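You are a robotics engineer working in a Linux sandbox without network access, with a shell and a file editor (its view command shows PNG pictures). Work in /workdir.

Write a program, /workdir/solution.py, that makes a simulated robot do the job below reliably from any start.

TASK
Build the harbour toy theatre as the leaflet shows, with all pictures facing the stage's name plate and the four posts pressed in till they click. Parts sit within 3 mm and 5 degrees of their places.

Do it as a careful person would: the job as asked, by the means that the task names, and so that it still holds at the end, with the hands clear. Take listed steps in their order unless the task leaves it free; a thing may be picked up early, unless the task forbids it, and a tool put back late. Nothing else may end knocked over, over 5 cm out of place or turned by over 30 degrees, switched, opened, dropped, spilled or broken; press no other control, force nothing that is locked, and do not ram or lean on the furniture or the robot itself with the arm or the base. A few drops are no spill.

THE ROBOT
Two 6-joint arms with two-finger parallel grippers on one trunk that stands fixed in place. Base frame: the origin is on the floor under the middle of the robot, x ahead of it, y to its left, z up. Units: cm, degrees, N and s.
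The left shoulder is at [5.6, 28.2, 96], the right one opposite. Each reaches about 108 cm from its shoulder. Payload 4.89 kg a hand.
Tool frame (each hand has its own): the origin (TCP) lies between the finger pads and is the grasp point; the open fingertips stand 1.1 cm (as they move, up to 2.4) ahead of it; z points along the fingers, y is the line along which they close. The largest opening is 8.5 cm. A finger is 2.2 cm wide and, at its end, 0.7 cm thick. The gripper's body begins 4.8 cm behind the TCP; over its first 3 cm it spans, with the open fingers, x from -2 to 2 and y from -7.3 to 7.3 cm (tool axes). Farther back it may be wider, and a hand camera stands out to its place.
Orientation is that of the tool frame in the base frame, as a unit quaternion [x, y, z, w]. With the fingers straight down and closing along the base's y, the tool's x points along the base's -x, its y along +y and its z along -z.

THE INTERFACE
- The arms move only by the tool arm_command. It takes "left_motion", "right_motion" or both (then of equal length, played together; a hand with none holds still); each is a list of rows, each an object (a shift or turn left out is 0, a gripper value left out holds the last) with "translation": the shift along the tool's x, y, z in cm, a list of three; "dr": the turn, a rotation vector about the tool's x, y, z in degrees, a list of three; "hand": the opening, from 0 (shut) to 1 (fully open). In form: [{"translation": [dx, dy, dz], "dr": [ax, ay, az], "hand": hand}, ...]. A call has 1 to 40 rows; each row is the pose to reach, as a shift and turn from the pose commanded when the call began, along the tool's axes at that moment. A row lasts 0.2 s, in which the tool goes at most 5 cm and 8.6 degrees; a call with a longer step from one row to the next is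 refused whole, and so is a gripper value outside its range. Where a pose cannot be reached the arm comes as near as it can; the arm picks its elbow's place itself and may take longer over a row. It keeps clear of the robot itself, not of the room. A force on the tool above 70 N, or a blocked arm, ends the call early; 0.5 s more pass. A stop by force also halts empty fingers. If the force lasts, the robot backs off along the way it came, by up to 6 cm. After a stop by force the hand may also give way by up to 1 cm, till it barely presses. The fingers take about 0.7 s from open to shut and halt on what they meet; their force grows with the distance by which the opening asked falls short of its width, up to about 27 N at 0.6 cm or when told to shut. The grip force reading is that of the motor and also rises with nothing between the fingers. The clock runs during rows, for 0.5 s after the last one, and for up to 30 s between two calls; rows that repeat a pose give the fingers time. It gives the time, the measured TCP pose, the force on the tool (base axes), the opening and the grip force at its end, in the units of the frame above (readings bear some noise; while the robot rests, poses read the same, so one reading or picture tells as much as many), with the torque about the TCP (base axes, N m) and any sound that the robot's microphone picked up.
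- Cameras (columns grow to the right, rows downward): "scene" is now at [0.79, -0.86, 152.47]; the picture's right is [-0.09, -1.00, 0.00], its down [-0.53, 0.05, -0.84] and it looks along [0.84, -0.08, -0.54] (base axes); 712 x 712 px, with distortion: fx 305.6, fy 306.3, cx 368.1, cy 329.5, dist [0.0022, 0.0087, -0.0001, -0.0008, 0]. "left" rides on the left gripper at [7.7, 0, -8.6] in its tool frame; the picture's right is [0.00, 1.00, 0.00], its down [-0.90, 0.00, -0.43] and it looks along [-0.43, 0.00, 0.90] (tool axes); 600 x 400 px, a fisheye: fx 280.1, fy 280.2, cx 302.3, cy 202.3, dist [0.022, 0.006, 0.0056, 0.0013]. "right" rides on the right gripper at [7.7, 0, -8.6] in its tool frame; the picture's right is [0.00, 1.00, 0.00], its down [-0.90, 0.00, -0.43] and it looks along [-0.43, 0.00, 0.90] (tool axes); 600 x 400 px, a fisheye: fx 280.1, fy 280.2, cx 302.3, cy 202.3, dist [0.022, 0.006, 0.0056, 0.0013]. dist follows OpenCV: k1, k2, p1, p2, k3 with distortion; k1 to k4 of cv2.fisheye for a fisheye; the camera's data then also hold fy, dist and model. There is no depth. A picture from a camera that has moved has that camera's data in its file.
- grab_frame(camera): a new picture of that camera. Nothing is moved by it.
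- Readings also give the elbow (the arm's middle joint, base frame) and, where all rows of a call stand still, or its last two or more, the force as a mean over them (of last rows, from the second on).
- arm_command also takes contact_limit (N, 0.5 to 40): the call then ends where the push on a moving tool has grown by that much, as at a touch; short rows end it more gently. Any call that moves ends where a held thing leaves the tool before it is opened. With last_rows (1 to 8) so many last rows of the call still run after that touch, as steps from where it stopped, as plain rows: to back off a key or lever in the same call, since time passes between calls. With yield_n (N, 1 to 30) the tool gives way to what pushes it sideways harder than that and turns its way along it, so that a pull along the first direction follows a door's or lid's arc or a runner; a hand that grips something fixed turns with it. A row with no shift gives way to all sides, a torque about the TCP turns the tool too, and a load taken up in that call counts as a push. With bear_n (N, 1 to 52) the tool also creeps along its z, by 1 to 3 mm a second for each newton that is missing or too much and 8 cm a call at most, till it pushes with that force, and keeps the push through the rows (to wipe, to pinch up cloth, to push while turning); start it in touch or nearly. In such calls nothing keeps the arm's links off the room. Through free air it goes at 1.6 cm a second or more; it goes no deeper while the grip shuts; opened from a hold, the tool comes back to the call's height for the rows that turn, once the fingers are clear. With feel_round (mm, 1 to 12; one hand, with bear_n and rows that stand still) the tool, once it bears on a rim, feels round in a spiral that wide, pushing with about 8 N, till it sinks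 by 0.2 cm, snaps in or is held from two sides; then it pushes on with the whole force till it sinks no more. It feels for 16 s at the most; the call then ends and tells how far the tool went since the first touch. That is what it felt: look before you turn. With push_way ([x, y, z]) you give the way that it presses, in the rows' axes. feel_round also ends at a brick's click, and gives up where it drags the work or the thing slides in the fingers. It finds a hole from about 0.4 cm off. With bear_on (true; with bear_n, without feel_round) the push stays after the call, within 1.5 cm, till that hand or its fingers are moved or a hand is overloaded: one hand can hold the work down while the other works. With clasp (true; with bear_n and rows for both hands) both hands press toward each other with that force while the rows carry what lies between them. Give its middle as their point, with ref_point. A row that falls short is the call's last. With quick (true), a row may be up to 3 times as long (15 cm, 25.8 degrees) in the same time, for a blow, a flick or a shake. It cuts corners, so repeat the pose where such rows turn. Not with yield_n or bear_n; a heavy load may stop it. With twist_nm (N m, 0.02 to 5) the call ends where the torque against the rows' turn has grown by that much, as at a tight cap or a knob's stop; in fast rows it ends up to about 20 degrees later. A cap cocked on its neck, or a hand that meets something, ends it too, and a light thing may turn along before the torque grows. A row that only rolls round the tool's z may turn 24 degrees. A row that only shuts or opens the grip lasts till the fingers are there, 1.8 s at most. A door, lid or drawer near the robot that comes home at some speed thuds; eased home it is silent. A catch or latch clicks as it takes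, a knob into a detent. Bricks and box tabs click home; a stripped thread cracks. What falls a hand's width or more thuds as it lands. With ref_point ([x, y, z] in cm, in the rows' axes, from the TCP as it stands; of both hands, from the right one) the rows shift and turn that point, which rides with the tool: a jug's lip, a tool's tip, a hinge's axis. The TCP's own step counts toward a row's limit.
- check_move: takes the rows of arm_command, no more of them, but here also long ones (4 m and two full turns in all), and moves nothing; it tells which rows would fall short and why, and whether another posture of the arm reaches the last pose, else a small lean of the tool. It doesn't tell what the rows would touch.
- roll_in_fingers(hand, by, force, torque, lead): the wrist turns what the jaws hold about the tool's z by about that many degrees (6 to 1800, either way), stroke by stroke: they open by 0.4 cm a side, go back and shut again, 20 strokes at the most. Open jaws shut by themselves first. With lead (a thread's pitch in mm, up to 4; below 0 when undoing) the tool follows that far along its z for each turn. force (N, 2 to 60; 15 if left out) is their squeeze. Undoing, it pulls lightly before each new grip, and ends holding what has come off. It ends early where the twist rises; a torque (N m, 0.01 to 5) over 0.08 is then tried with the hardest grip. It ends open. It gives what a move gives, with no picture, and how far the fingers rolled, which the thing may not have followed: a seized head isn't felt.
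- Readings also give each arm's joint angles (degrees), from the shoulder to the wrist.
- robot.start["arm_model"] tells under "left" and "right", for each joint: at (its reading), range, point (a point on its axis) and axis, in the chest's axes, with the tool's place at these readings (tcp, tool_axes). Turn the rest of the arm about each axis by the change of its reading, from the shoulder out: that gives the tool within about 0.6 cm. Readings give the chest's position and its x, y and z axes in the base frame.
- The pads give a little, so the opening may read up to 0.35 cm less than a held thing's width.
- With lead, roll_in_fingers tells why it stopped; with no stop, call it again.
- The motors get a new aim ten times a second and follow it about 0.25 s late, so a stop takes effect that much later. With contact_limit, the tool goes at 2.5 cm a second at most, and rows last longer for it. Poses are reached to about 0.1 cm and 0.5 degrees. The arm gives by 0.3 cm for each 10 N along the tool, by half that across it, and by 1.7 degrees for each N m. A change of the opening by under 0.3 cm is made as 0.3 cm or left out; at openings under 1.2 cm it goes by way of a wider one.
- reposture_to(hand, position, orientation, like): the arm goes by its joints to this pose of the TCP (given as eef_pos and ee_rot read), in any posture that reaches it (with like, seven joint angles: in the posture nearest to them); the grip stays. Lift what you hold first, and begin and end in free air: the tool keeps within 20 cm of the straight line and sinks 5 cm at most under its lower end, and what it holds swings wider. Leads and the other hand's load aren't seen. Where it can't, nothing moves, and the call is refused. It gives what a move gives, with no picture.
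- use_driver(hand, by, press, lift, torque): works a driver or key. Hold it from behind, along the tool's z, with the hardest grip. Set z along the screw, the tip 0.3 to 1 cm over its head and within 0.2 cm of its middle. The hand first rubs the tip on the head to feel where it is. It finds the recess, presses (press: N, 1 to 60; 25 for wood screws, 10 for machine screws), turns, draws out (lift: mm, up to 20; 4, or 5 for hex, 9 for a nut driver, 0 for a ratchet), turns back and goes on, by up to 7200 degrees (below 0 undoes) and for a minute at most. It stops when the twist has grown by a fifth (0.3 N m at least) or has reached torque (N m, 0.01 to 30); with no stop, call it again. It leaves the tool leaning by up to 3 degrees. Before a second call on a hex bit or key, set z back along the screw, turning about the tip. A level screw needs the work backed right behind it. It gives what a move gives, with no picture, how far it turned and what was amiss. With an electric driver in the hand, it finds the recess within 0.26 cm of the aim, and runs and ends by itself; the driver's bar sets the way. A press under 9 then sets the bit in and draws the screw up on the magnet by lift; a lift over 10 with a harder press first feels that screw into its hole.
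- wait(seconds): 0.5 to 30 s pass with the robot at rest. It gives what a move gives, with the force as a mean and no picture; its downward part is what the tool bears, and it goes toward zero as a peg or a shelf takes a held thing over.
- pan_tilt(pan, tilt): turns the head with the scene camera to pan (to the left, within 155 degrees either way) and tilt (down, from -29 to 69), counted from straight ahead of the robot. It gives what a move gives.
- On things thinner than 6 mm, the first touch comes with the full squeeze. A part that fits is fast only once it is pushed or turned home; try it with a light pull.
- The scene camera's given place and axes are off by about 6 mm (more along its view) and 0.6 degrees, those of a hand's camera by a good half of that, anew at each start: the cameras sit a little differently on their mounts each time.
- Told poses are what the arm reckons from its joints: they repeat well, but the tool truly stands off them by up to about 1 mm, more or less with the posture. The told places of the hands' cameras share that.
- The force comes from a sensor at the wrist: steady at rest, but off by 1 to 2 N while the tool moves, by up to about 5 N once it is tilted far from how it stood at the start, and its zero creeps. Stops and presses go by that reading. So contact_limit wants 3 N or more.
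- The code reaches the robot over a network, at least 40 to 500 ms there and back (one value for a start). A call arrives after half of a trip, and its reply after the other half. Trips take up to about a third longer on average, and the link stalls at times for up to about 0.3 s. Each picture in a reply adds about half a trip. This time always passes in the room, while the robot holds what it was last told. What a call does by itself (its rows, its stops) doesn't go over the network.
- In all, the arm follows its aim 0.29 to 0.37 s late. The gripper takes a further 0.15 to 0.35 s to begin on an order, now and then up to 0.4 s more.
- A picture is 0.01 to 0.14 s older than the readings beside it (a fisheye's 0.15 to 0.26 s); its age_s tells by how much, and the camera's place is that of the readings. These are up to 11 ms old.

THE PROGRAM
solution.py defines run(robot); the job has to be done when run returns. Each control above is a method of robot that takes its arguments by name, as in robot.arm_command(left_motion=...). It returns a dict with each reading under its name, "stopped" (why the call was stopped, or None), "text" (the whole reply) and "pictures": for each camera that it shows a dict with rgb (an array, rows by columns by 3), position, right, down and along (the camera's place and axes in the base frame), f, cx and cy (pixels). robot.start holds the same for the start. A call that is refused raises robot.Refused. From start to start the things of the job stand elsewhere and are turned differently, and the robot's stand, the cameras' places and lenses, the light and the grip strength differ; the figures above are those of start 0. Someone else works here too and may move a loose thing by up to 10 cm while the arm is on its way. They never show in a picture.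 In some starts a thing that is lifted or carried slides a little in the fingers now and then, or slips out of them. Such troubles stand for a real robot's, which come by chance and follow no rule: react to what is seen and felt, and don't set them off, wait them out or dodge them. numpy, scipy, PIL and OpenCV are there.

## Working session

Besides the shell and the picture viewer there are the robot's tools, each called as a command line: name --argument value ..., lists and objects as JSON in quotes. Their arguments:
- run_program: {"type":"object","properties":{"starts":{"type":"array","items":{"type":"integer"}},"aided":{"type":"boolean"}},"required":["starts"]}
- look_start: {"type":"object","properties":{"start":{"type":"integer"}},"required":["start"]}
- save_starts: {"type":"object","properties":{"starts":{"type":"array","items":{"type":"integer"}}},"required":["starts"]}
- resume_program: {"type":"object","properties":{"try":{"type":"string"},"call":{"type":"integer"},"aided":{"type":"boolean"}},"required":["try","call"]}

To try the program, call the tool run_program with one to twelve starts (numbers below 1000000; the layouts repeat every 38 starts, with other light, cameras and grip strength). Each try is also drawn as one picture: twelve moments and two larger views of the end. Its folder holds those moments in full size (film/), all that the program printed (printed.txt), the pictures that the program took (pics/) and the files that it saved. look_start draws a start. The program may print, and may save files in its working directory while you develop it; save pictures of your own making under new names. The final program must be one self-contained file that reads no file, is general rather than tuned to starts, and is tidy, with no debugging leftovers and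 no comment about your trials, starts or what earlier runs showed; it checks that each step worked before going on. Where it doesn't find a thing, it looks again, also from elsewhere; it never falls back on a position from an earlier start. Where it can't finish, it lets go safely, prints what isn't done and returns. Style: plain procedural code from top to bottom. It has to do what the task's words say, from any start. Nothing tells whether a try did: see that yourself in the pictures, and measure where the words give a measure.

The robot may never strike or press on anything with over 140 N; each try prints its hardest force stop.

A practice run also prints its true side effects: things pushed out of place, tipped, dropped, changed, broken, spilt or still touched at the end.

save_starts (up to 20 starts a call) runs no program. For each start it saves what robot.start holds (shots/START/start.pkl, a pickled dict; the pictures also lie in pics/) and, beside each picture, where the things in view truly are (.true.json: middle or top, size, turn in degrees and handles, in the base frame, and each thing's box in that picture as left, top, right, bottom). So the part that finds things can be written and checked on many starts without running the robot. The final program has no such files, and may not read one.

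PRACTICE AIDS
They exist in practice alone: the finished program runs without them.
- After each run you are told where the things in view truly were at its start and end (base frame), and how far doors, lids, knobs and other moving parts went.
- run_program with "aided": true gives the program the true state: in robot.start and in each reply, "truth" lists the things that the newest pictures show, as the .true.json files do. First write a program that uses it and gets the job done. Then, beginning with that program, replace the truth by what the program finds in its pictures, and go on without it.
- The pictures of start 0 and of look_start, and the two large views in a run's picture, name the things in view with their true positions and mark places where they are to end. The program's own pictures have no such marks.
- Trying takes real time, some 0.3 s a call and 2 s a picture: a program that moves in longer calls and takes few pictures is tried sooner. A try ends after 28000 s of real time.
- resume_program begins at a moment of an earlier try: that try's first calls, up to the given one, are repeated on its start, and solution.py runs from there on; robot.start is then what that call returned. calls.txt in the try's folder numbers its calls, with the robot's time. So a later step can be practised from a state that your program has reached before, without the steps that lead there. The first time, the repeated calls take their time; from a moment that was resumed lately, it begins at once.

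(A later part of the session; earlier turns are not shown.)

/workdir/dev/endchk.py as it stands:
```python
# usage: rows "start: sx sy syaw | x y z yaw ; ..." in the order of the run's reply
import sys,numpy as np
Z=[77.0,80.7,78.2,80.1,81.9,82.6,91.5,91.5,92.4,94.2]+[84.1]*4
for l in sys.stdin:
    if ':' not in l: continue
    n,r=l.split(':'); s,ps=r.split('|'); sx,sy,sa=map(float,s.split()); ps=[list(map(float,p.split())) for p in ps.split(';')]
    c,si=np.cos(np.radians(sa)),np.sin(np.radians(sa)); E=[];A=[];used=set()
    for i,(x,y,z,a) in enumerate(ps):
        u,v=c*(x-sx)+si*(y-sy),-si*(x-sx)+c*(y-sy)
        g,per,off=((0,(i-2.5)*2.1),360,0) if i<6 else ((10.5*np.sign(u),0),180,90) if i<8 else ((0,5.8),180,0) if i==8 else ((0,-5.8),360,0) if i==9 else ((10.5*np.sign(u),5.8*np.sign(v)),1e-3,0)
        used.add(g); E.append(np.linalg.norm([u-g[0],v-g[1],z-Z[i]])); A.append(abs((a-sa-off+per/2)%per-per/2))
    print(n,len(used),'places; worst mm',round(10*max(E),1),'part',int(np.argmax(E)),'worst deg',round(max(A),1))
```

run_program --starts '[141,142,143,144,145,146,185,148,149,150,151,152]'

```text
start 141: the program ran to its end; ended at 1400 s after 524 calls; force stops 0; side effects: none; picture: runs/050_start141/film.png
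truly, at the start (base frame, cm): toy theatre stage middle [79.1, -1.9, 75.0], turned 10.0 degrees; low wave flat middle [80.3, 24.3, 76.8], turned -78.0 degrees; sailing boat flat middle [87.2, 25.7, 80.5], turned -78.0 degrees; high wave flat middle [76.9, 23.6, 78.0], turned -78.0 degrees; harbour houses flat middle [83.8, 25.0, 79.9], turned -78.0 degrees; lighthouse hill flat middle [90.6, 26.4, 81.7], turned -78.0 degrees; night sky flat middle [94.0, 27.1, 82.4], turned -78.0 degrees; blue side rail middle [81.4, -30.8, 74.8], turned -88.0 degrees; blue side rail middle [86.6, -34.5, 74.8], turned -86.0 degrees; plain back beam middle [91.5, -32.2, 74.8], turned -87.0 degrees; sunburst front beam middle [96.5, -31.9, 76.6], turned -87.0 degrees; red theatre post middle [75.6, -24.2, 83.7], turned -87.0 degrees; red theatre post middle [76.0, -30.2, 83.7], turned -87.0 degrees; red theatre post middle [76.3, -36.2, 83.7], turned -87.0 degrees; red theatre post middle [76.7, -42.1, 83.7], turned -87.0 degrees; theatre frame tray middle [86.1, -32.6, 74.8], turned -87.0 degrees
truly, at the end (base frame, cm): toy theatre stage middle [64.5, -3.2, 75.0], turned 10.0 degrees; low wave flat middle [65.4, -8.4, 77.0], turned 10.0 degrees; sailing boat flat middle [65.1, -6.3, 80.7], turned 10.0 degrees; high wave flat middle [64.8, -4.2, 78.2], turned 10.0 degrees; harbour houses flat middle [64.4, -2.2, 80.1], turned 10.0 degrees; lighthouse hill flat middle [64.0, -0.1, 81.9], turned 10.0 degrees; night sky flat middle [63.6, 2.0, 82.6], turned 10.0 degrees; blue side rail middle [54.2, -5.0, 91.5], turned 100.0 degrees; blue side rail middle [74.9, -1.3, 91.5], turned 100.0 degrees; plain back beam middle [63.5, 2.5, 92.4], turned 10.0 degrees; sunburst front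 beam middle [65.5, -9.0, 94.2], turned 10.0 degrees; red theatre post middle [53.2, 0.7, 84.1], turned 9.0 degrees; red theatre post middle [73.9, 4.3, 84.1], turned 10.0 degrees; red theatre post middle [55.2, -10.7, 84.1], turned 9.0 degrees; red theatre post middle [75.9, -7.1, 84.1], turned 10.0 degrees
The theatre is built.

start 142: the program ran to its end; ended at 1454 s after 562 calls; force stops 0; side effects: none; picture: runs/050_start142/film.png
truly, at the start (base frame, cm): toy theatre stage middle [77.7, 3.4, 75.0], turned -59.0 degrees; low wave flat middle [80.3, 29.5, 76.8], turned -90.0 degrees; sailing boat flat middle [87.3, 29.5, 80.5], turned -90.0 degrees; high wave flat middle [76.8, 29.5, 78.0], turned -90.0 degrees; harbour houses flat middle [83.8, 29.5, 79.9], turned -90.0 degrees; lighthouse hill flat middle [90.8, 29.5, 81.7], turned -90.0 degrees; night sky flat middle [94.3, 29.5, 82.4], turned -90.0 degrees; blue side rail middle [81.9, -26.5, 74.8], turned -91.0 degrees; blue side rail middle [86.9, -30.5, 74.8], turned -89.0 degrees; plain back beam middle [92.2, -30.1, 74.8], turned 83.0 degrees; sunburst front beam middle [96.9, -28.5, 76.6], turned -90.0 degrees; red theatre post middle [76.5, -19.5, 83.7], turned -90.0 degrees; red theatre post middle [76.5, -25.5, 83.7], turned -90.0 degrees; red theatre post middle [76.5, -31.5, 83.7], turned -90.0 degrees; red theatre post middle [76.5, -37.5, 83.7], turned -90.0 degrees; theatre frame tray middle [86.5, -28.5, 74.8], turned -90.0 degrees
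truly, at the end (base frame, cm): toy theatre stage middle [64.5, -2.0, 75.0], turned -58.0 degrees; low wave flat middle [60.1, -4.7, 77.0], turned -58.0 degrees; sailing boat flat middle [61.9, -3.7, 80.7], turned -59.0 degrees; high wave flat middle [63.7, -2.6, 78.2], turned -59.0 degrees; harbour houses flat middle [65.4, -1.4, 80.1], turned -58.0 degrees; lighthouse hill flat middle [67.2, -0.3, 81.9], turned -59.0 degrees; night sky flat middle [69.0, 0.8, 82.6], turned -58.0 degrees; blue side rail middle [59.0, 6.9, 91.5], turned 31.0 degrees; blue side rail middle [70.0, -11.0, 91.5], turned 32.0 degrees; plain back beam middle [69.5, 1.0, 92.4], turned 122.0 degrees; sunburst front beam middle [59.6, -5.0, 94.2], turned -58.0 degrees; red theatre post middle [54.1, 3.9, 84.1], turned -59.0 degrees; red theatre post middle [64.0, 10.0, 84.1], turned -72.0 degrees; red theatre post middle [65.1, -14.0, 84.1], turned 121.0 degrees; red theatre post middle [75.0, -7.9, 84.1], turned 134.0 degrees
The theatre is built.

start 143: the program ran to its end; ended at 1549 s after 529 calls; force stops 0; side effects: none; picture: runs/050_start143/film.png
truly, at the start (base frame, cm): toy theatre stage middle [85.8, -7.3, 75.0], turned -90.0 degrees; low wave flat middle [80.2, 19.3, 76.8], turned -83.0 degrees; sailing boat flat middle [87.1, 20.1, 80.5], turned -83.0 degrees; high wave flat middle [76.7, 18.9, 78.0], turned -83.0 degrees; harbour houses flat middle [83.7, 19.7, 79.9], turned -83.0 degrees; lighthouse hill flat middle [90.6, 20.5, 81.7], turned -83.0 degrees; night sky flat middle [94.1, 20.9, 82.4], turned -83.0 degrees; blue side rail middle [82.1, -35.4, 74.8], turned -93.0 degrees; blue side rail middle [87.0, -39.5, 74.8], turned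 -91.0 degrees; plain back beam middle [92.0, -37.6, 74.8], turned -92.0 degrees; sunburst front beam middle [97.0, -37.8, 76.6], turned -92.0 degrees; red theatre post middle [76.9, -28.2, 83.7], turned -92.0 degrees; red theatre post middle [76.7, -34.2, 83.7], turned -92.0 degrees; red theatre post middle [76.6, -40.2, 83.7], turned -92.0 degrees; red theatre post middle [76.4, -46.2, 83.7], turned -92.0 degrees
truly, at the end (base frame, cm): toy theatre stage middle [64.4, -3.4, 75.0], turned -90.0 degrees; low wave flat middle [59.2, -3.4, 77.0], turned -90.0 degrees; sailing boat flat middle [61.2, -3.4, 80.7], turned -90.0 degrees; high wave flat middle [63.4, -3.4, 78.2], turned -90.0 degrees; harbour houses flat middle [65.5, -3.3, 80.1], turned -90.0 degrees; lighthouse hill flat middle [67.5, -3.4, 81.9], turned -90.0 degrees; night sky flat middle [69.6, -3.3, 82.6], turned -90.0 degrees; blue side rail middle [64.3, 7.1, 91.5], turned 1.0 degrees; blue side rail middle [64.4, -13.9, 91.5], turned 0.0 degrees; plain back beam middle [70.3, -3.3, 92.4], turned 90.0 degrees; sunburst front beam middle [58.5, -3.4, 94.2], turned -90.0 degrees; red theatre post middle [58.5, 7.1, 84.1], turned -90.0 degrees; red theatre post middle [70.1, 7.2, 84.1], turned -90.0 degrees; red theatre post middle [58.7, -13.9, 84.1], turned 90.0 degrees; red theatre post middle [70.3, -13.8, 84.1], turned 90.0 degrees
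The theatre is built.

start 144: the program ran to its end; ended at 1499 s after 529 calls; force stops 0; side effects: none; picture: runs/050_start144/film.png
truly, at the start (base frame, cm): toy theatre stage middle [84.2, -1.7, 75.0], turned -164.0 degrees; low wave flat middle [80.7, 21.5, 76.8], turned -79.0 degrees; sailing boat flat middle [87.6, 22.9, 80.5], turned -79.0 degrees; high wave flat middle [77.3, 20.9, 78.0], turned -79.0 degrees; harbour houses flat middle [84.2, 22.2, 79.9], turned -79.0 degrees; lighthouse hill flat middle [91.0, 23.6, 81.7], turned -79.0 degrees; night sky flat middle [94.5, 24.2, 82.4], turned -79.0 degrees; blue side rail middle [82.1, -31.9, 74.8], turned -91.0 degrees; blue side rail middle [87.1, -35.9, 74.8], turned -89.0 degrees; plain back beam middle [92.1, -33.9, 74.8], turned -90.0 degrees; sunburst front beam middle [97.1, -33.9, 76.6], turned -90.0 degrees; red theatre post middle [76.8, -24.9, 83.7], turned -90.0 degrees; red theatre post middle [76.7, -30.9, 83.7], turned -90.0 degrees; red theatre post middle [76.7, -36.9, 83.7], turned -90.0 degrees; red theatre post middle [76.7, -42.9, 83.7], turned -90.0 degrees; scenery holder middle [85.9, 22.5, 74.9], turned -79.0 degrees
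truly, at the end (base frame, cm): toy theatre stage middle [64.9, -3.1, 75.0], turned -165.0 degrees; low wave flat middle [63.6, 2.0, 77.0], turned -165.0 degrees; sailing boat flat middle [64.0, 0.0, 80.7], turned -165.0 degrees; high wave flat middle [64.6, -2.1, 78.2], turned -165.0 degrees; harbour houses flat middle [65.2, -4.1, 80.1], turned -165.0 degrees; lighthouse hill flat middle [65.6, -6.1, 81.9], turned -165.0 degrees; night sky flat middle [66.3, -8.1, 82.6], turned -165.0 degrees; blue side rail middle [75.0, -0.5, 91.5], turned 105.0 degrees; blue side rail middle [54.7, -5.8, 91.5], turned 105.0 degrees; plain back beam middle [66.4, -8.7, 92.4], turned 15.0 degrees; sunburst front beam middle [63.5, 2.6, 94.2], turned -165.0 degrees; red theatre post middle [53.3, -0.1, 84.1], turned 14.0 degrees; red theatre post middle [73.6, 5.2, 84.1], turned 15.0 degrees; red theatre post middle [56.2, -11.3, 84.1], turned 15.0 degrees; red theatre post middle [76.5, -6.0, 84.1], turned 15.0 degrees
The theatre is built.

start 145: the program ran to its end; ended at 1404 s after 528 calls; force stops 0; side effects: none; picture: runs/050_start145/film.png
truly, at the start (base frame, cm): toy theatre stage middle [82.7, -3.5, 75.0], turned 145.0 degrees; low wave flat middle [79.8, 22.4, 76.8], turned -84.0 degrees; sailing boat flat middle [86.8, 23.1, 80.5], turned -84.0 degrees; high wave flat middle [76.3, 22.0, 78.0], turned -84.0 degrees; harbour houses flat middle [83.3, 22.7, 79.9], turned -84.0 degrees; lighthouse hill flat middle [90.2, 23.5, 81.7], turned -84.0 degrees; night sky flat middle [93.7, 23.8, 82.4], turned -84.0 degrees; blue side rail middle [81.9, -31.5, 74.8], turned -91.0 degrees; blue side rail middle [86.9, -35.5, 74.8],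 turned -89.0 degrees; plain back beam middle [91.9, -33.5, 74.8], turned -90.0 degrees; sunburst front beam middle [96.9, -33.5, 76.6], turned -90.0 degrees; red theatre post middle [76.5, -24.5, 83.7], turned -90.0 degrees; red theatre post middle [76.5, -30.5, 83.7], turned -90.0 degrees; red theatre post middle [76.5, -36.5, 83.7], turned -90.0 degrees; red theatre post middle [76.5, -42.5, 83.7], turned -90.0 degrees; theatre frame tray middle [86.5, -33.5, 74.8], turned -90.0 degrees
truly, at the end (base frame, cm): toy theatre stage middle [64.8, -2.3, 75.0], turned 144.0 degrees; low wave flat middle [67.9, 2.0, 77.0], turned 144.0 degrees; sailing boat flat middle [66.6, 0.3, 80.7], turned 144.0 degrees; high wave flat middle [65.4, -1.4, 78.2], turned 144.0 degrees; harbour houses flat middle [64.3, -3.2, 80.1], turned 144.0 degrees; lighthouse hill flat middle [62.9, -4.8, 81.9], turned 144.0 degrees; night sky flat middle [61.8, -6.6, 82.6], turned 144.0 degrees; blue side rail middle [73.4, -8.4, 91.5], turned 54.0 degrees; blue side rail middle [56.3, 3.9, 91.5], turned 54.0 degrees; plain back beam middle [61.5, -7.1, 92.4], turned -36.0 degrees; sunburst front beam middle [68.2, 2.4, 94.2], turned 145.0 degrees; red theatre post middle [59.7, 8.5, 84.1], turned -36.0 degrees; red theatre post middle [52.9, -0.9, 84.1], turned -35.0 degrees; red theatre post middle [76.7, -3.7, 84.1], turned 145.0 degrees; red theatre post middle [70.0, -13.1, 84.1], turned 145.0 degrees
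The theatre is built.

start 146: the program ran to its end; ended at 1405 s after 545 calls; force stops 0; side effects: none; picture: runs/050_start146/film.png
truly, at the start (base frame, cm): toy theatre stage middle [81.8, -3.1, 75.0], turned -153.0 degrees; low wave flat middle [80.2, 23.4, 76.8], turned -91.0 degrees; sailing boat flat middle [87.2, 23.3, 80.5], turned -91.0 degrees; high wave flat middle [76.7, 23.4, 78.0], turned -91.0 degrees; harbour houses flat middle [83.7, 23.4, 79.9], turned -91.0 degrees; lighthouse hill flat middle [90.7, 23.3, 81.7], turned -91.0 degrees; night sky flat middle [94.2, 23.3, 82.4], turned -91.0 degrees; blue side rail middle [81.9, -31.5, 74.8], turned -91.0 degrees; blue side rail middle [86.9, -35.5, 74.8], turned -89.0 degrees; plain back beam middle [91.9, -33.5, 74.8], turned -90.0 degrees; sunburst front beam middle [96.9, -33.5, 76.6], turned -90.0 degrees; red theatre post middle [76.5, -24.5, 83.7], turned -90.0 degrees; red theatre post middle [76.5, -30.5, 83.7], turned -90.0 degrees; red theatre post middle [76.5, -36.5, 83.7], turned -90.0 degrees; red theatre post middle [76.5, -42.5, 83.7], turned -90.0 degrees; theatre frame tray middle [86.5, -33.5, 74.8], turned -90.0 degrees
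truly, at the end (base frame, cm): toy theatre stage middle [64.5, -2.7, 75.0], turned -152.0 degrees; low wave flat middle [62.0, 2.0, 77.0], turned -152.0 degrees; sailing boat flat middle [63.1, 0.1, 80.7], turned -152.0 degrees; high wave flat middle [64.0, -1.7, 78.2], turned -152.0 degrees; harbour houses flat middle [65.0, -3.6, 80.1], turned -152.0 degrees; lighthouse hill flat middle [65.9, -5.5, 81.9], turned -152.0 degrees; night sky flat middle [66.9, -7.3, 82.6], turned -152.0 degrees; blue side rail middle [73.7, 2.3, 91.5], turned -62.0 degrees; blue side rail middle [55.2, -7.5, 91.5], turned -62.0 degrees; plain back beam middle [67.2, -7.8, 92.4], turned 28.0 degrees; sunburst front beam middle [61.8, 2.4, 94.2], turned -152.0 degrees; red theatre post middle [52.5, -2.4, 84.1], turned 28.0 degrees; red theatre post middle [71.0, 7.4, 84.1], turned 28.0 degrees; red theatre post middle [57.9, -12.7, 84.1], turned 27.0 degrees; red theatre post middle [76.5, -2.9, 84.1], turned 28.0 degrees
The theatre is built.

start 185: the program ran to its end; ended at 1423 s after 544 calls; force stops 0; side effects: none; picture: runs/050_start185/film.png
truly, at the start (base frame, cm): toy theatre stage middle [84.1, -6.6, 75.0], turned 86.0 degrees; low wave flat middle [80.2, 19.8, 76.8], turned -81.0 degrees; sailing boat flat middle [87.1, 20.9, 80.5], turned -81.0 degrees; high wave flat middle [76.7, 19.2, 78.0], turned -81.0 degrees; harbour houses flat middle [83.6, 20.4, 79.9], turned -81.0 degrees; lighthouse hill flat middle [90.5, 21.5, 81.7], turned -81.0 degrees; night sky flat middle [94.0, 22.1, 82.4], turned -81.0 degrees; blue side rail middle [81.9, -36.5, 74.8], turned -91.0 degrees; blue side rail middle [87.6, -38.6, 74.8], turned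 87.0 degrees; plain back beam middle [91.9, -38.5, 74.8], turned -90.0 degrees; sunburst front beam middle [96.9, -38.5, 76.6], turned -90.0 degrees; red theatre post middle [76.5, -29.5, 83.7], turned -90.0 degrees; red theatre post middle [76.5, -35.5, 83.7], turned -90.0 degrees; red theatre post middle [76.5, -41.5, 83.7], turned -90.0 degrees; red theatre post middle [76.5, -47.5, 83.7], turned -90.0 degrees; theatre frame tray middle [86.5, -38.5, 74.8], turned -90.0 degrees
truly, at the end (base frame, cm): toy theatre stage middle [64.9, -2.3, 75.0], turned 87.0 degrees; low wave flat middle [70.1, -2.6, 77.0], turned 87.0 degrees; sailing boat flat middle [68.0, -2.6, 80.7], turned 87.0 degrees; high wave flat middle [65.9, -2.4, 78.2], turned 87.0 degrees; harbour houses flat middle [63.8, -2.3, 80.1], turned 87.0 degrees; lighthouse hill flat middle [61.7, -2.2, 81.9], turned 87.0 degrees; night sky flat middle [59.6, -2.0, 82.6], turned 87.0 degrees; blue side rail middle [64.2, -12.8, 91.5], turned -3.0 degrees; blue side rail middle [65.4, 8.1, 91.5], turned 177.0 degrees; plain back beam middle [59.0, -2.0, 92.4], turned 86.0 degrees; sunburst front beam middle [70.7, -2.6, 94.2], turned 87.0 degrees; red theatre post middle [59.7, 8.5, 84.1], turned -93.0 degrees; red theatre post middle [71.3, 7.8, 84.1], turned -93.0 degrees; red theatre post middle [58.5, -12.5, 84.1], turned 73.0 degrees; red theatre post middle [70.0, -13.2, 84.1], turned 88.0 degrees
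The theatre is built.

start 148: the program ran to its end; ended at 1365 s after 517 calls; force stops 0; side effects: none; picture: runs/050_start148/film.png
truly, at the start (base frame, cm): toy theatre stage middle [77.8, -0.3, 75.0], turned -164.0 degrees; low wave flat middle [80.6, 24.0, 76.8], turned -77.0 degrees; sailing boat flat middle [87.4, 25.6, 80.5], turned -77.0 degrees; high wave flat middle [77.2, 23.2, 78.0], turned -77.0 degrees; harbour houses flat middle [84.0, 24.8, 79.9], turned -77.0 degrees; lighthouse hill flat middle [90.9, 26.3, 81.7], turned -77.0 degrees; night sky flat middle [94.3, 27.1, 82.4], turned -77.0 degrees; blue side rail middle [81.9, -31.5, 74.8], turned -91.0 degrees; blue side rail middle [86.9, -35.5, 74.8], turned -89.0 degrees; plain back beam middle [91.9, -33.5, 74.8], turned -90.0 degrees; sunburst front beam middle [96.9, -33.5, 76.6], turned -90.0 degrees; red theatre post middle [76.5, -24.5, 83.7], turned -90.0 degrees; red theatre post middle [76.5, -30.5, 83.7], turned -90.0 degrees; red theatre post middle [76.5, -36.5, 83.7], turned -90.0 degrees; red theatre post middle [76.5, -42.5, 83.7], turned -90.0 degrees; scenery holder middle [85.7, 25.2, 74.9], turned -77.0 degrees
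truly, at the end (base frame, cm): toy theatre stage middle [65.0, -2.5, 75.0], turned -165.0 degrees; low wave flat middle [63.6, 2.5, 77.0], turned -165.0 degrees; sailing boat flat middle [64.2, 0.5, 80.7], turned -165.0 degrees; high wave flat middle [64.8, -1.5, 78.2], turned -165.0 degrees; harbour houses flat middle [65.4, -3.5, 80.1], turned -165.0 degrees; lighthouse hill flat middle [65.8, -5.6, 81.9], turned -165.0 degrees; night sky flat middle [66.4, -7.6, 82.6], turned -165.0 degrees; blue side rail middle [75.2, 0.2, 91.5], turned 105.0 degrees; blue side rail middle [54.9, -5.3, 91.5], turned 105.0 degrees; plain back beam middle [66.6, -8.1, 92.4], turned 15.0 degrees; sunburst front beam middle [63.6, 3.1, 94.2], turned -165.0 degrees; red theatre post middle [53.4, 0.3, 84.1], turned 26.0 degrees; red theatre post middle [73.7, 5.8, 84.1], turned 15.0 degrees; red theatre post middle [56.4, -10.9, 84.1], turned 15.0 degrees; red theatre post middle [76.7, -5.4, 84.1], turned 31.0 degrees
The theatre is built.

start 149: the program ran to its end; ended at 1658 s after 579 calls; force stops 0; side effects: none; picture: runs/050_start149/film.png
truly, at the start (base frame, cm): toy theatre stage middle [77.0, -2.8, 75.0], turned 102.0 degrees; low wave flat middle [79.8, 26.8, 76.8], turned -100.0 degrees; sailing boat flat middle [86.7, 25.5, 80.5], turned -100.0 degrees; high wave flat middle [76.3, 27.4, 78.0], turned -100.0 degrees; harbour houses flat middle [83.2, 26.2, 79.9], turned -100.0 degrees; lighthouse hill flat middle [90.1, 24.9, 81.7], turned -100.0 degrees; night sky flat middle [93.5, 24.3, 82.4], turned -100.0 degrees; blue side rail middle [82.7, -34.3, 74.8], turned -95.0 degrees; blue side rail middle [86.9, -35.5, 74.8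], turned -89.0 degrees; plain back beam middle [91.9, -33.5, 74.8], turned -90.0 degrees; sunburst front beam middle [96.9, -33.5, 76.6], turned -90.0 degrees; red theatre post middle [76.5, -24.5, 83.7], turned -90.0 degrees; red theatre post middle [76.5, -30.5, 83.7], turned -90.0 degrees; red theatre post middle [76.5, -36.5, 83.7], turned -90.0 degrees; red theatre post middle [76.5, -42.5, 83.7], turned -90.0 degrees; scenery holder middle [84.9, 25.8, 74.9], turned -100.0 degrees
truly, at the end (base frame, cm): toy theatre stage middle [64.6, -0.4, 75.0], turned 101.0 degrees; low wave flat middle [69.8, 0.7, 77.0], turned 101.0 degrees; sailing boat flat middle [67.7, 0.2, 80.7], turned 101.0 degrees; high wave flat middle [65.7, -0.2, 78.2], turned 101.0 degrees; harbour houses flat middle [63.6, -0.6, 80.1], turned 101.0 degrees; lighthouse hill flat middle [61.5, -1.0, 81.9], turned 101.0 degrees; night sky flat middle [59.5, -1.4, 82.6], turned 101.0 degrees; blue side rail middle [66.6, -10.7, 91.5], turned 11.0 degrees; blue side rail middle [62.6, 9.9, 91.5], turned 11.0 degrees; plain back beam middle [58.9, -1.5, 92.4], turned 101.0 degrees; sunburst front beam middle [70.4, 0.7, 94.2], turned 101.0 degrees; red theatre post middle [56.9, 8.8, 84.1], turned -79.0 degrees; red theatre post middle [68.3, 11.0, 84.1], turned -79.0 degrees; red theatre post middle [61.0, -11.8, 84.1], turned 101.0 degrees; red theatre post middle [72.4, -9.5, 84.1], turned 101.0 degrees
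The theatre is built.

start 150: the program ran to its end; ended at 1581 s after 521 calls; force stops 0; side effects: none; picture: runs/050_start150/film.png
truly, at the start (base frame, cm): toy theatre stage middle [84.4, -0.4, 75.0], turned 149.0 degrees; low wave flat middle [80.0, 24.7, 76.8], turned -87.0 degrees; sailing boat flat middle [87.0, 25.1, 80.5], turned -87.0 degrees; high wave flat middle [76.5, 24.5, 78.0], turned -87.0 degrees; harbour houses flat middle [83.5, 24.9, 79.9], turned -87.0 degrees; lighthouse hill flat middle [90.4, 25.4, 81.7], turned -87.0 degrees; night sky flat middle [93.9, 25.6, 82.4], turned -87.0 degrees; blue side rail middle [81.9, -31.5, 74.8], turned -91.0 degrees; blue side rail middle [86.9, -35.5, 74.8], turned -89.0 degrees; plain back beam middle [91.9, -33.5, 74.8], turned -90.0 degrees; sunburst front beam middle [96.9, -33.5, 76.6], turned -90.0 degrees; red theatre post middle [76.5, -24.5, 83.7], turned -90.0 degrees; red theatre post middle [76.5, -30.5, 83.7], turned -90.0 degrees; red theatre post middle [76.5, -36.5, 83.7], turned -90.0 degrees; red theatre post middle [76.5, -42.5, 83.7], turned -90.0 degrees; scenery holder middle [85.2, 25.0, 74.9], turned -87.0 degrees
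truly, at the end (base frame, cm): toy theatre stage middle [64.5, -2.7, 75.0], turned 150.0 degrees; low wave flat middle [67.2, 1.8, 77.0], turned 150.0 degrees; sailing boat flat middle [66.2, 0.0, 80.7], turned 150.0 degrees; high wave flat middle [65.1, -1.8, 78.2], turned 150.0 degrees; harbour houses flat middle [64.1, -3.6, 80.1], turned 150.0 degrees; lighthouse hill flat middle [62.9, -5.4, 81.9], turned 150.0 degrees; night sky flat middle [62.0, -7.2, 82.6], turned 150.0 degrees; blue side rail middle [73.6, -7.9, 91.5], turned 61.0 degrees; blue side rail middle [55.4, 2.6, 91.5], turned 60.0 degrees; plain back beam middle [61.7, -7.7, 92.4], turned -30.0 degrees; sunburst front beam middle [67.4, 2.3, 94.2], turned 150.0 degrees; red theatre post middle [58.3, 7.6, 84.1], turned -30.0 degrees; red theatre post middle [52.6, -2.5, 84.1], turned -31.0 degrees; red theatre post middle [76.5, -2.9, 84.1], turned 150.0 degrees; red theatre post middle [70.7, -12.9, 84.1], turned 150.0 degrees
The theatre is built.

start 151: the program ran to its end; ended at 1386 s after 546 calls; force stops 0; side effects: none; picture: runs/050_start151/film.png
truly, at the start (base frame, cm): toy theatre stage middle [85.1, -6.0, 75.0], turned -27.0 degrees; low wave flat middle [80.0, 20.1, 76.8], turned -86.0 degrees; sailing boat flat middle [87.0, 20.6, 80.5], turned -86.0 degrees; high wave flat middle [76.5, 19.9, 78.0], turned -86.0 degrees; harbour houses flat middle [83.5, 20.3, 79.9], turned -86.0 degrees; lighthouse hill flat middle [90.5, 20.8, 81.7], turned -86.0 degrees; night sky flat middle [94.0, 21.0, 82.4], turned -86.0 degrees; blue side rail middle [81.1, -32.3, 74.8], turned 90.0 degrees; blue side rail middle [86.9, -40.5, 74.8], turned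 -89.0 degrees; plain back beam middle [91.9, -38.5, 74.8], turned -90.0 degrees; sunburst front beam middle [96.9, -38.5, 76.6], turned -90.0 degrees; red theatre post middle [76.5, -29.5, 83.7], turned -90.0 degrees; red theatre post middle [76.5, -35.5, 83.7], turned -90.0 degrees; red theatre post middle [76.5, -41.5, 83.7], turned -90.0 degrees; red theatre post middle [76.5, -47.5, 83.7], turned -90.0 degrees; scenery holder middle [85.3, 20.5, 74.9], turned -86.0 degrees
truly, at the end (base frame, cm): toy theatre stage middle [65.1, -3.7, 75.0], turned -24.0 degrees; low wave flat middle [62.9, -8.5, 77.0], turned -25.0 degrees; sailing boat flat middle [63.8, -6.6, 80.7], turned -24.0 degrees; high wave flat middle [64.7, -4.6, 78.2], turned -24.0 degrees; harbour houses flat middle [65.5, -2.7, 80.1], turned -24.0 degrees; lighthouse hill flat middle [66.3, -0.8, 81.9], turned -24.0 degrees; night sky flat middle [67.2, 1.1, 82.6], turned -24.0 degrees; blue side rail middle [55.5, 0.6, 91.5], turned -115.0 degrees; blue side rail middle [74.6, -8.0, 91.5], turned 66.0 degrees; plain back beam middle [67.4, 1.7, 92.4], turned -24.0 degrees; sunburst front beam middle [62.6, -8.9, 94.2], turned -25.0 degrees; red theatre post middle [57.9, 6.0, 84.1], turned -24.0 degrees; red theatre post middle [53.1, -4.6, 84.1], turned -25.0 degrees; red theatre post middle [77.0, -2.7, 84.1], turned 156.0 degrees; red theatre post middle [72.2, -13.3, 84.1], turned 156.0 degrees
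The theatre is built.

start 152: the program ran to its end; ended at 1650 s after 613 calls; force stops 0; side effects: none; picture: runs/050_start152/film.png
truly, at the start (base frame, cm): toy theatre stage middle [79.5, 1.3, 75.0], turned 172.0 degrees; low wave flat middle [80.9, 27.5, 76.8], turned -74.0 degrees; sailing boat flat middle [87.6, 29.4, 80.5], turned -74.0 degrees; high wave flat middle [77.5, 26.5, 78.0], turned -74.0 degrees; harbour houses flat middle [84.2, 28.5, 79.9], turned -74.0 degrees; lighthouse hill flat middle [91.0, 30.4, 81.7], turned -74.0 degrees; night sky flat middle [94.3, 31.4, 82.4], turned -74.0 degrees; blue side rail middle [81.9, -31.5, 74.8], turned -91.0 degrees; blue side rail middle [86.9, -35.5, 74.8], turned -89.0 degrees; plain back beam middle [91.9, -33.5, 74.8], turned -90.0 degrees; sunburst front beam middle [96.9, -33.5, 76.6], turned -90.0 degrees; red theatre post middle [76.5, -24.5, 83.7], turned -90.0 degrees; red theatre post middle [76.5, -30.5, 83.7], turned -90.0 degrees; red theatre post middle [76.5, -36.5, 83.7], turned -90.0 degrees; red theatre post middle [76.5, -42.5, 83.7], turned -90.0 degrees; theatre frame tray middle [86.5, -33.5, 74.8], turned -90.0 degrees
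truly, at the end (base frame, cm): toy theatre stage middle [64.5, -2.9, 75.0], turned 172.0 degrees; low wave flat middle [65.4, 2.3, 77.0], turned 172.0 degrees; sailing boat flat middle [65.0, 0.2, 80.7], turned 172.0 degrees; high wave flat middle [64.7, -1.9, 78.2], turned 172.0 degrees; harbour houses flat middle [64.4, -3.9, 80.1], turned 172.0 degrees; lighthouse hill flat middle [64.0, -6.0, 81.9], turned 172.0 degrees; night sky flat middle [63.8, -8.1, 82.6], turned 172.0 degrees; blue side rail middle [74.9, -4.5, 91.5], turned 82.0 degrees; blue side rail middle [54.2, -1.4, 91.5], turned 82.0 degrees; plain back beam middle [63.8, -8.7, 92.4], turned -8.0 degrees; sunburst front beam middle [65.4, 2.9, 94.2], turned 172.0 degrees; red theatre post middle [55.0, 4.4, 84.1], turned -18.0 degrees; red theatre post middle [53.3, -7.1, 84.1], turned -9.0 degrees; red theatre post middle [75.8, 1.3, 84.1], turned -177.0 degrees; red theatre post middle [74.1, -10.2, 84.1], turned -8.0 degrees
Trouble with the harbour houses: the left arm fell short of [73. 23. 99.]: stopped in row 5 (left hand): the held thing left the tool; the commanded pose is now the measured one.
The theatre is built.
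```

```bash
cd /workdir && python dev/endchk.py <<'EOF'
141: 64.5 -3.2 10|65.4 -8.4 77.0 10;65.1 -6.3 80.7 10;64.8 -4.2 78.2 10;64.4 -2.2 80.1 10;64.0 -0.1 81.9 10;63.6 2.0 82.6 10;54.2 -5.0 91.5 100;74.9 -1.3 91.5 100;63.5 2.5 92.4 10;65.5 -9.0 94.2 10;53.2 0.7 84.1 9;73.9 4.3 84.1 10;55.2 -10.7 84.1 9;75.9 -7.1 84.1 10
142: 64.5 -2.0 -58|60.1 -4.7 77.0 -58;61.9 -3.7 80.7 -59;63.7 -2.6 78.2 -59;65.4 -1.4 80.1 -58;67.2 -0.3 81.9 -59;69.0 0.8 82.6 -58;59.0 6.9 91.5 31;70.0 -11.0 91.5 32;69.5 1.0 92.4 122;59.6 -5.0 94.2 -58;54.1 3.9 84.1 -59;64.0 10.0 84.1 -72;65.1 -14.0 84.1 121;75.0 -7.9 84.1 134
143: 64.4 -3.4 -90|59.2 -3.4 77.0 -90;61.2 -3.4 80.7 -90;63.4 -3.4 78.2 -90;65.5 -3.3 80.1 -90;67.5 -3.4 81.9 -90;69.6 -3.3 82.6 -90;64.3 7.1 91.5 1;64.4 -13.9 91.5 0;70.3 -3.3 92.4 90;58.5 -3.4 94.2 -90;58.5 7.1 84.1 -90;70.1 7.2 84.1 -90;58.7 -13.9 84.1 90;70.3 -13.8 84.1 90
144: 64.9 -3.1 -165|63.6 2.0 77.0 -165;64.0 0.0 80.7 -165;64.6 -2.1 78.2 -165;65.2 -4.1 80.1 -165;65.6 -6.1 81.9 -165;66.3 -8.1 82.6 -165;75.0 -0.5 91.5 105;54.7 -5.8 91.5 105;66.4 -8.7 92.4 15;63.5 2.6 94.2 -165;53.3 -0.1 84.1 14;73.6 5.2 84.1 15;56.2 -11.3 84.1 15;76.5 -6.0 84.1 15
145: 64.8 -2.3 144|67.9 2.0 77.0 144;66.6 0.3 80.7 144;65.4 -1.4 78.2 144;64.3 -3.2 80.1 144;62.9 -4.8 81.9 144;61.8 -6.6 82.6 144;73.4 -8.4 91.5 54;56.3 3.9 91.5 54;61.5 -7.1 92.4 -36;68.2 2.4 94.2 145;59.7 8.5 84.1 -36;52.9 -0.9 84.1 -35;76.7 -3.7 84.1 145;70.0 -13.1 84.1 145
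146: 64.5 -2.7 -152|62.0 2.0 77.0 -152;63.1 0.1 80.7 -152;64.0 -1.7 78.2 -152;65.0 -3.6 80.1 -152;65.9 -5.5 81.9 -152;66.9 -7.3 82.6 -152;73.7 2.3 91.5 -62;55.2 -7.5 91.5 -62;67.2 -7.8 92.4 28;61.8 2.4 94.2 -152;52.5 -2.4 84.1 28;71.0 7.4 84.1 28;57.9 -12.7 84.1 27;76.5 -2.9 84.1 28
185: 64.9 -2.3 87|70.1 -2.6 77.0 87;68.0 -2.6 80.7 87;65.9 -2.4 78.2 87;63.8 -2.3 80.1 87;61.7 -2.2 81.9 87;59.6 -2.0 82.6 87;64.2 -12.8 91.5 -3;65.4 8.1 91.5 177;59.0 -2.0 92.4 86;70.7 -2.6 94.2 87;59.7 8.5 84.1 -93;71.3 7.8 84.1 -93;58.5 -12.5 84.1 73;70.0 -13.2 84.1 88
148: 65.0 -2.5 -165|63.6 2.5 77.0 -165;64.2 0.5 80.7 -165;64.8 -1.5 78.2 -165;65.4 -3.5 80.1 -165;65.8 -5.6 81.9 -165;66.4 -7.6 82.6 -165;75.2 0.2 91.5 105;54.9 -5.3 91.5 105;66.6 -8.1 92.4 15;63.6 3.1 94.2 -165;53.4 0.3 84.1 26;73.7 5.8 84.1 15;56.4 -10.9 84.1 15;76.7 -5.4 84.1 31
149: 64.6 -0.4 101|69.8 0.7 77.0 101;67.7 0.2 80.7 101;65.7 -0.2 78.2 101;63.6 -0.6 80.1 101;61.5 -1.0 81.9 101;59.5 -1.4 82.6 101;66.6 -10.7 91.5 11;62.6 9.9 91.5 11;58.9 -1.5 92.4 101;70.4 0.7 94.2 101;56.9 8.8 84.1 -79;68.3 11.0 84.1 -79;61.0 -11.8 84.1 101;72.4 -9.5 84.1 101
150: 64.5 -2.7 150|67.2 1.8 77.0 150;66.2 0.0 80.7 150;65.1 -1.8 78.2 150;64.1 -3.6 80.1 150;62.9 -5.4 81.9 150;62.0 -7.2 82.6 150;73.6 -7.9 91.5 61;55.4 2.6 91.5 60;61.7 -7.7 92.4 -30;67.4 2.3 94.2 150;58.3 7.6 84.1 -30;52.6 -2.5 84.1 -31;76.5 -2.9 84.1 150;70.7 -12.9 84.1 150
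151: 65.1 -3.7 -24|62.9 -8.5 77.0 -25;63.8 -6.6 80.7 -24;64.7 -4.6 78.2 -24;65.5 -2.7 80.1 -24;66.3 -0.8 81.9 -24;67.2 1.1 82.6 -24;55.5 0.6 91.5 -115;74.6 -8.0 91.5 66;67.4 1.7 92.4 -24;62.6 -8.9 94.2 -25;57.9 6.0 84.1 -24;53.1 -4.6 84.1 -25;77.0 -2.7 84.1 156;72.2 -13.3 84.1 156
152: 64.5 -2.9 172|65.4 2.3 77.0 172;65.0 0.2 80.7 172;64.7 -1.9 78.2 172;64.4 -3.9 80.1 172;64.0 -6.0 81.9 172;63.8 -8.1 82.6 172;74.9 -4.5 91.5 82;54.2 -1.4 91.5 82;63.8 -8.7 92.4 -8;65.4 2.9 94.2 172;55.0 4.4 84.1 -18;53.3 -7.1 84.1 -9;75.8 1.3 84.1 -177;74.1 -10.2 84.1 -8
EOF
```

```text
141 14 places; worst mm 1.2 part 2 worst deg 0.0
142 14 places; worst mm 1.5 part 11 worst deg 1.0
143 14 places; worst mm 1.4 part 11 worst deg 1.0
144 14 places; worst mm 1.4 part 9 worst deg 0.0
145 14 places; worst mm 1.5 part 8 worst deg 1.0
146 14 places; worst mm 1.3 part 7 worst deg 0.0
185 14 places; worst mm 1.8 part 13 worst deg 1.0
148 14 places; worst mm 1.3 part 3 worst deg 0.0
149 14 places; worst mm 1.4 part 13 worst deg 0.0
150 14 places; worst mm 1.3 part 5 worst deg 1.0
151 14 places; worst mm 1.7 part 9 worst deg 1.0
152 14 places; worst mm 1.7 part 0 worst deg 0.0
```

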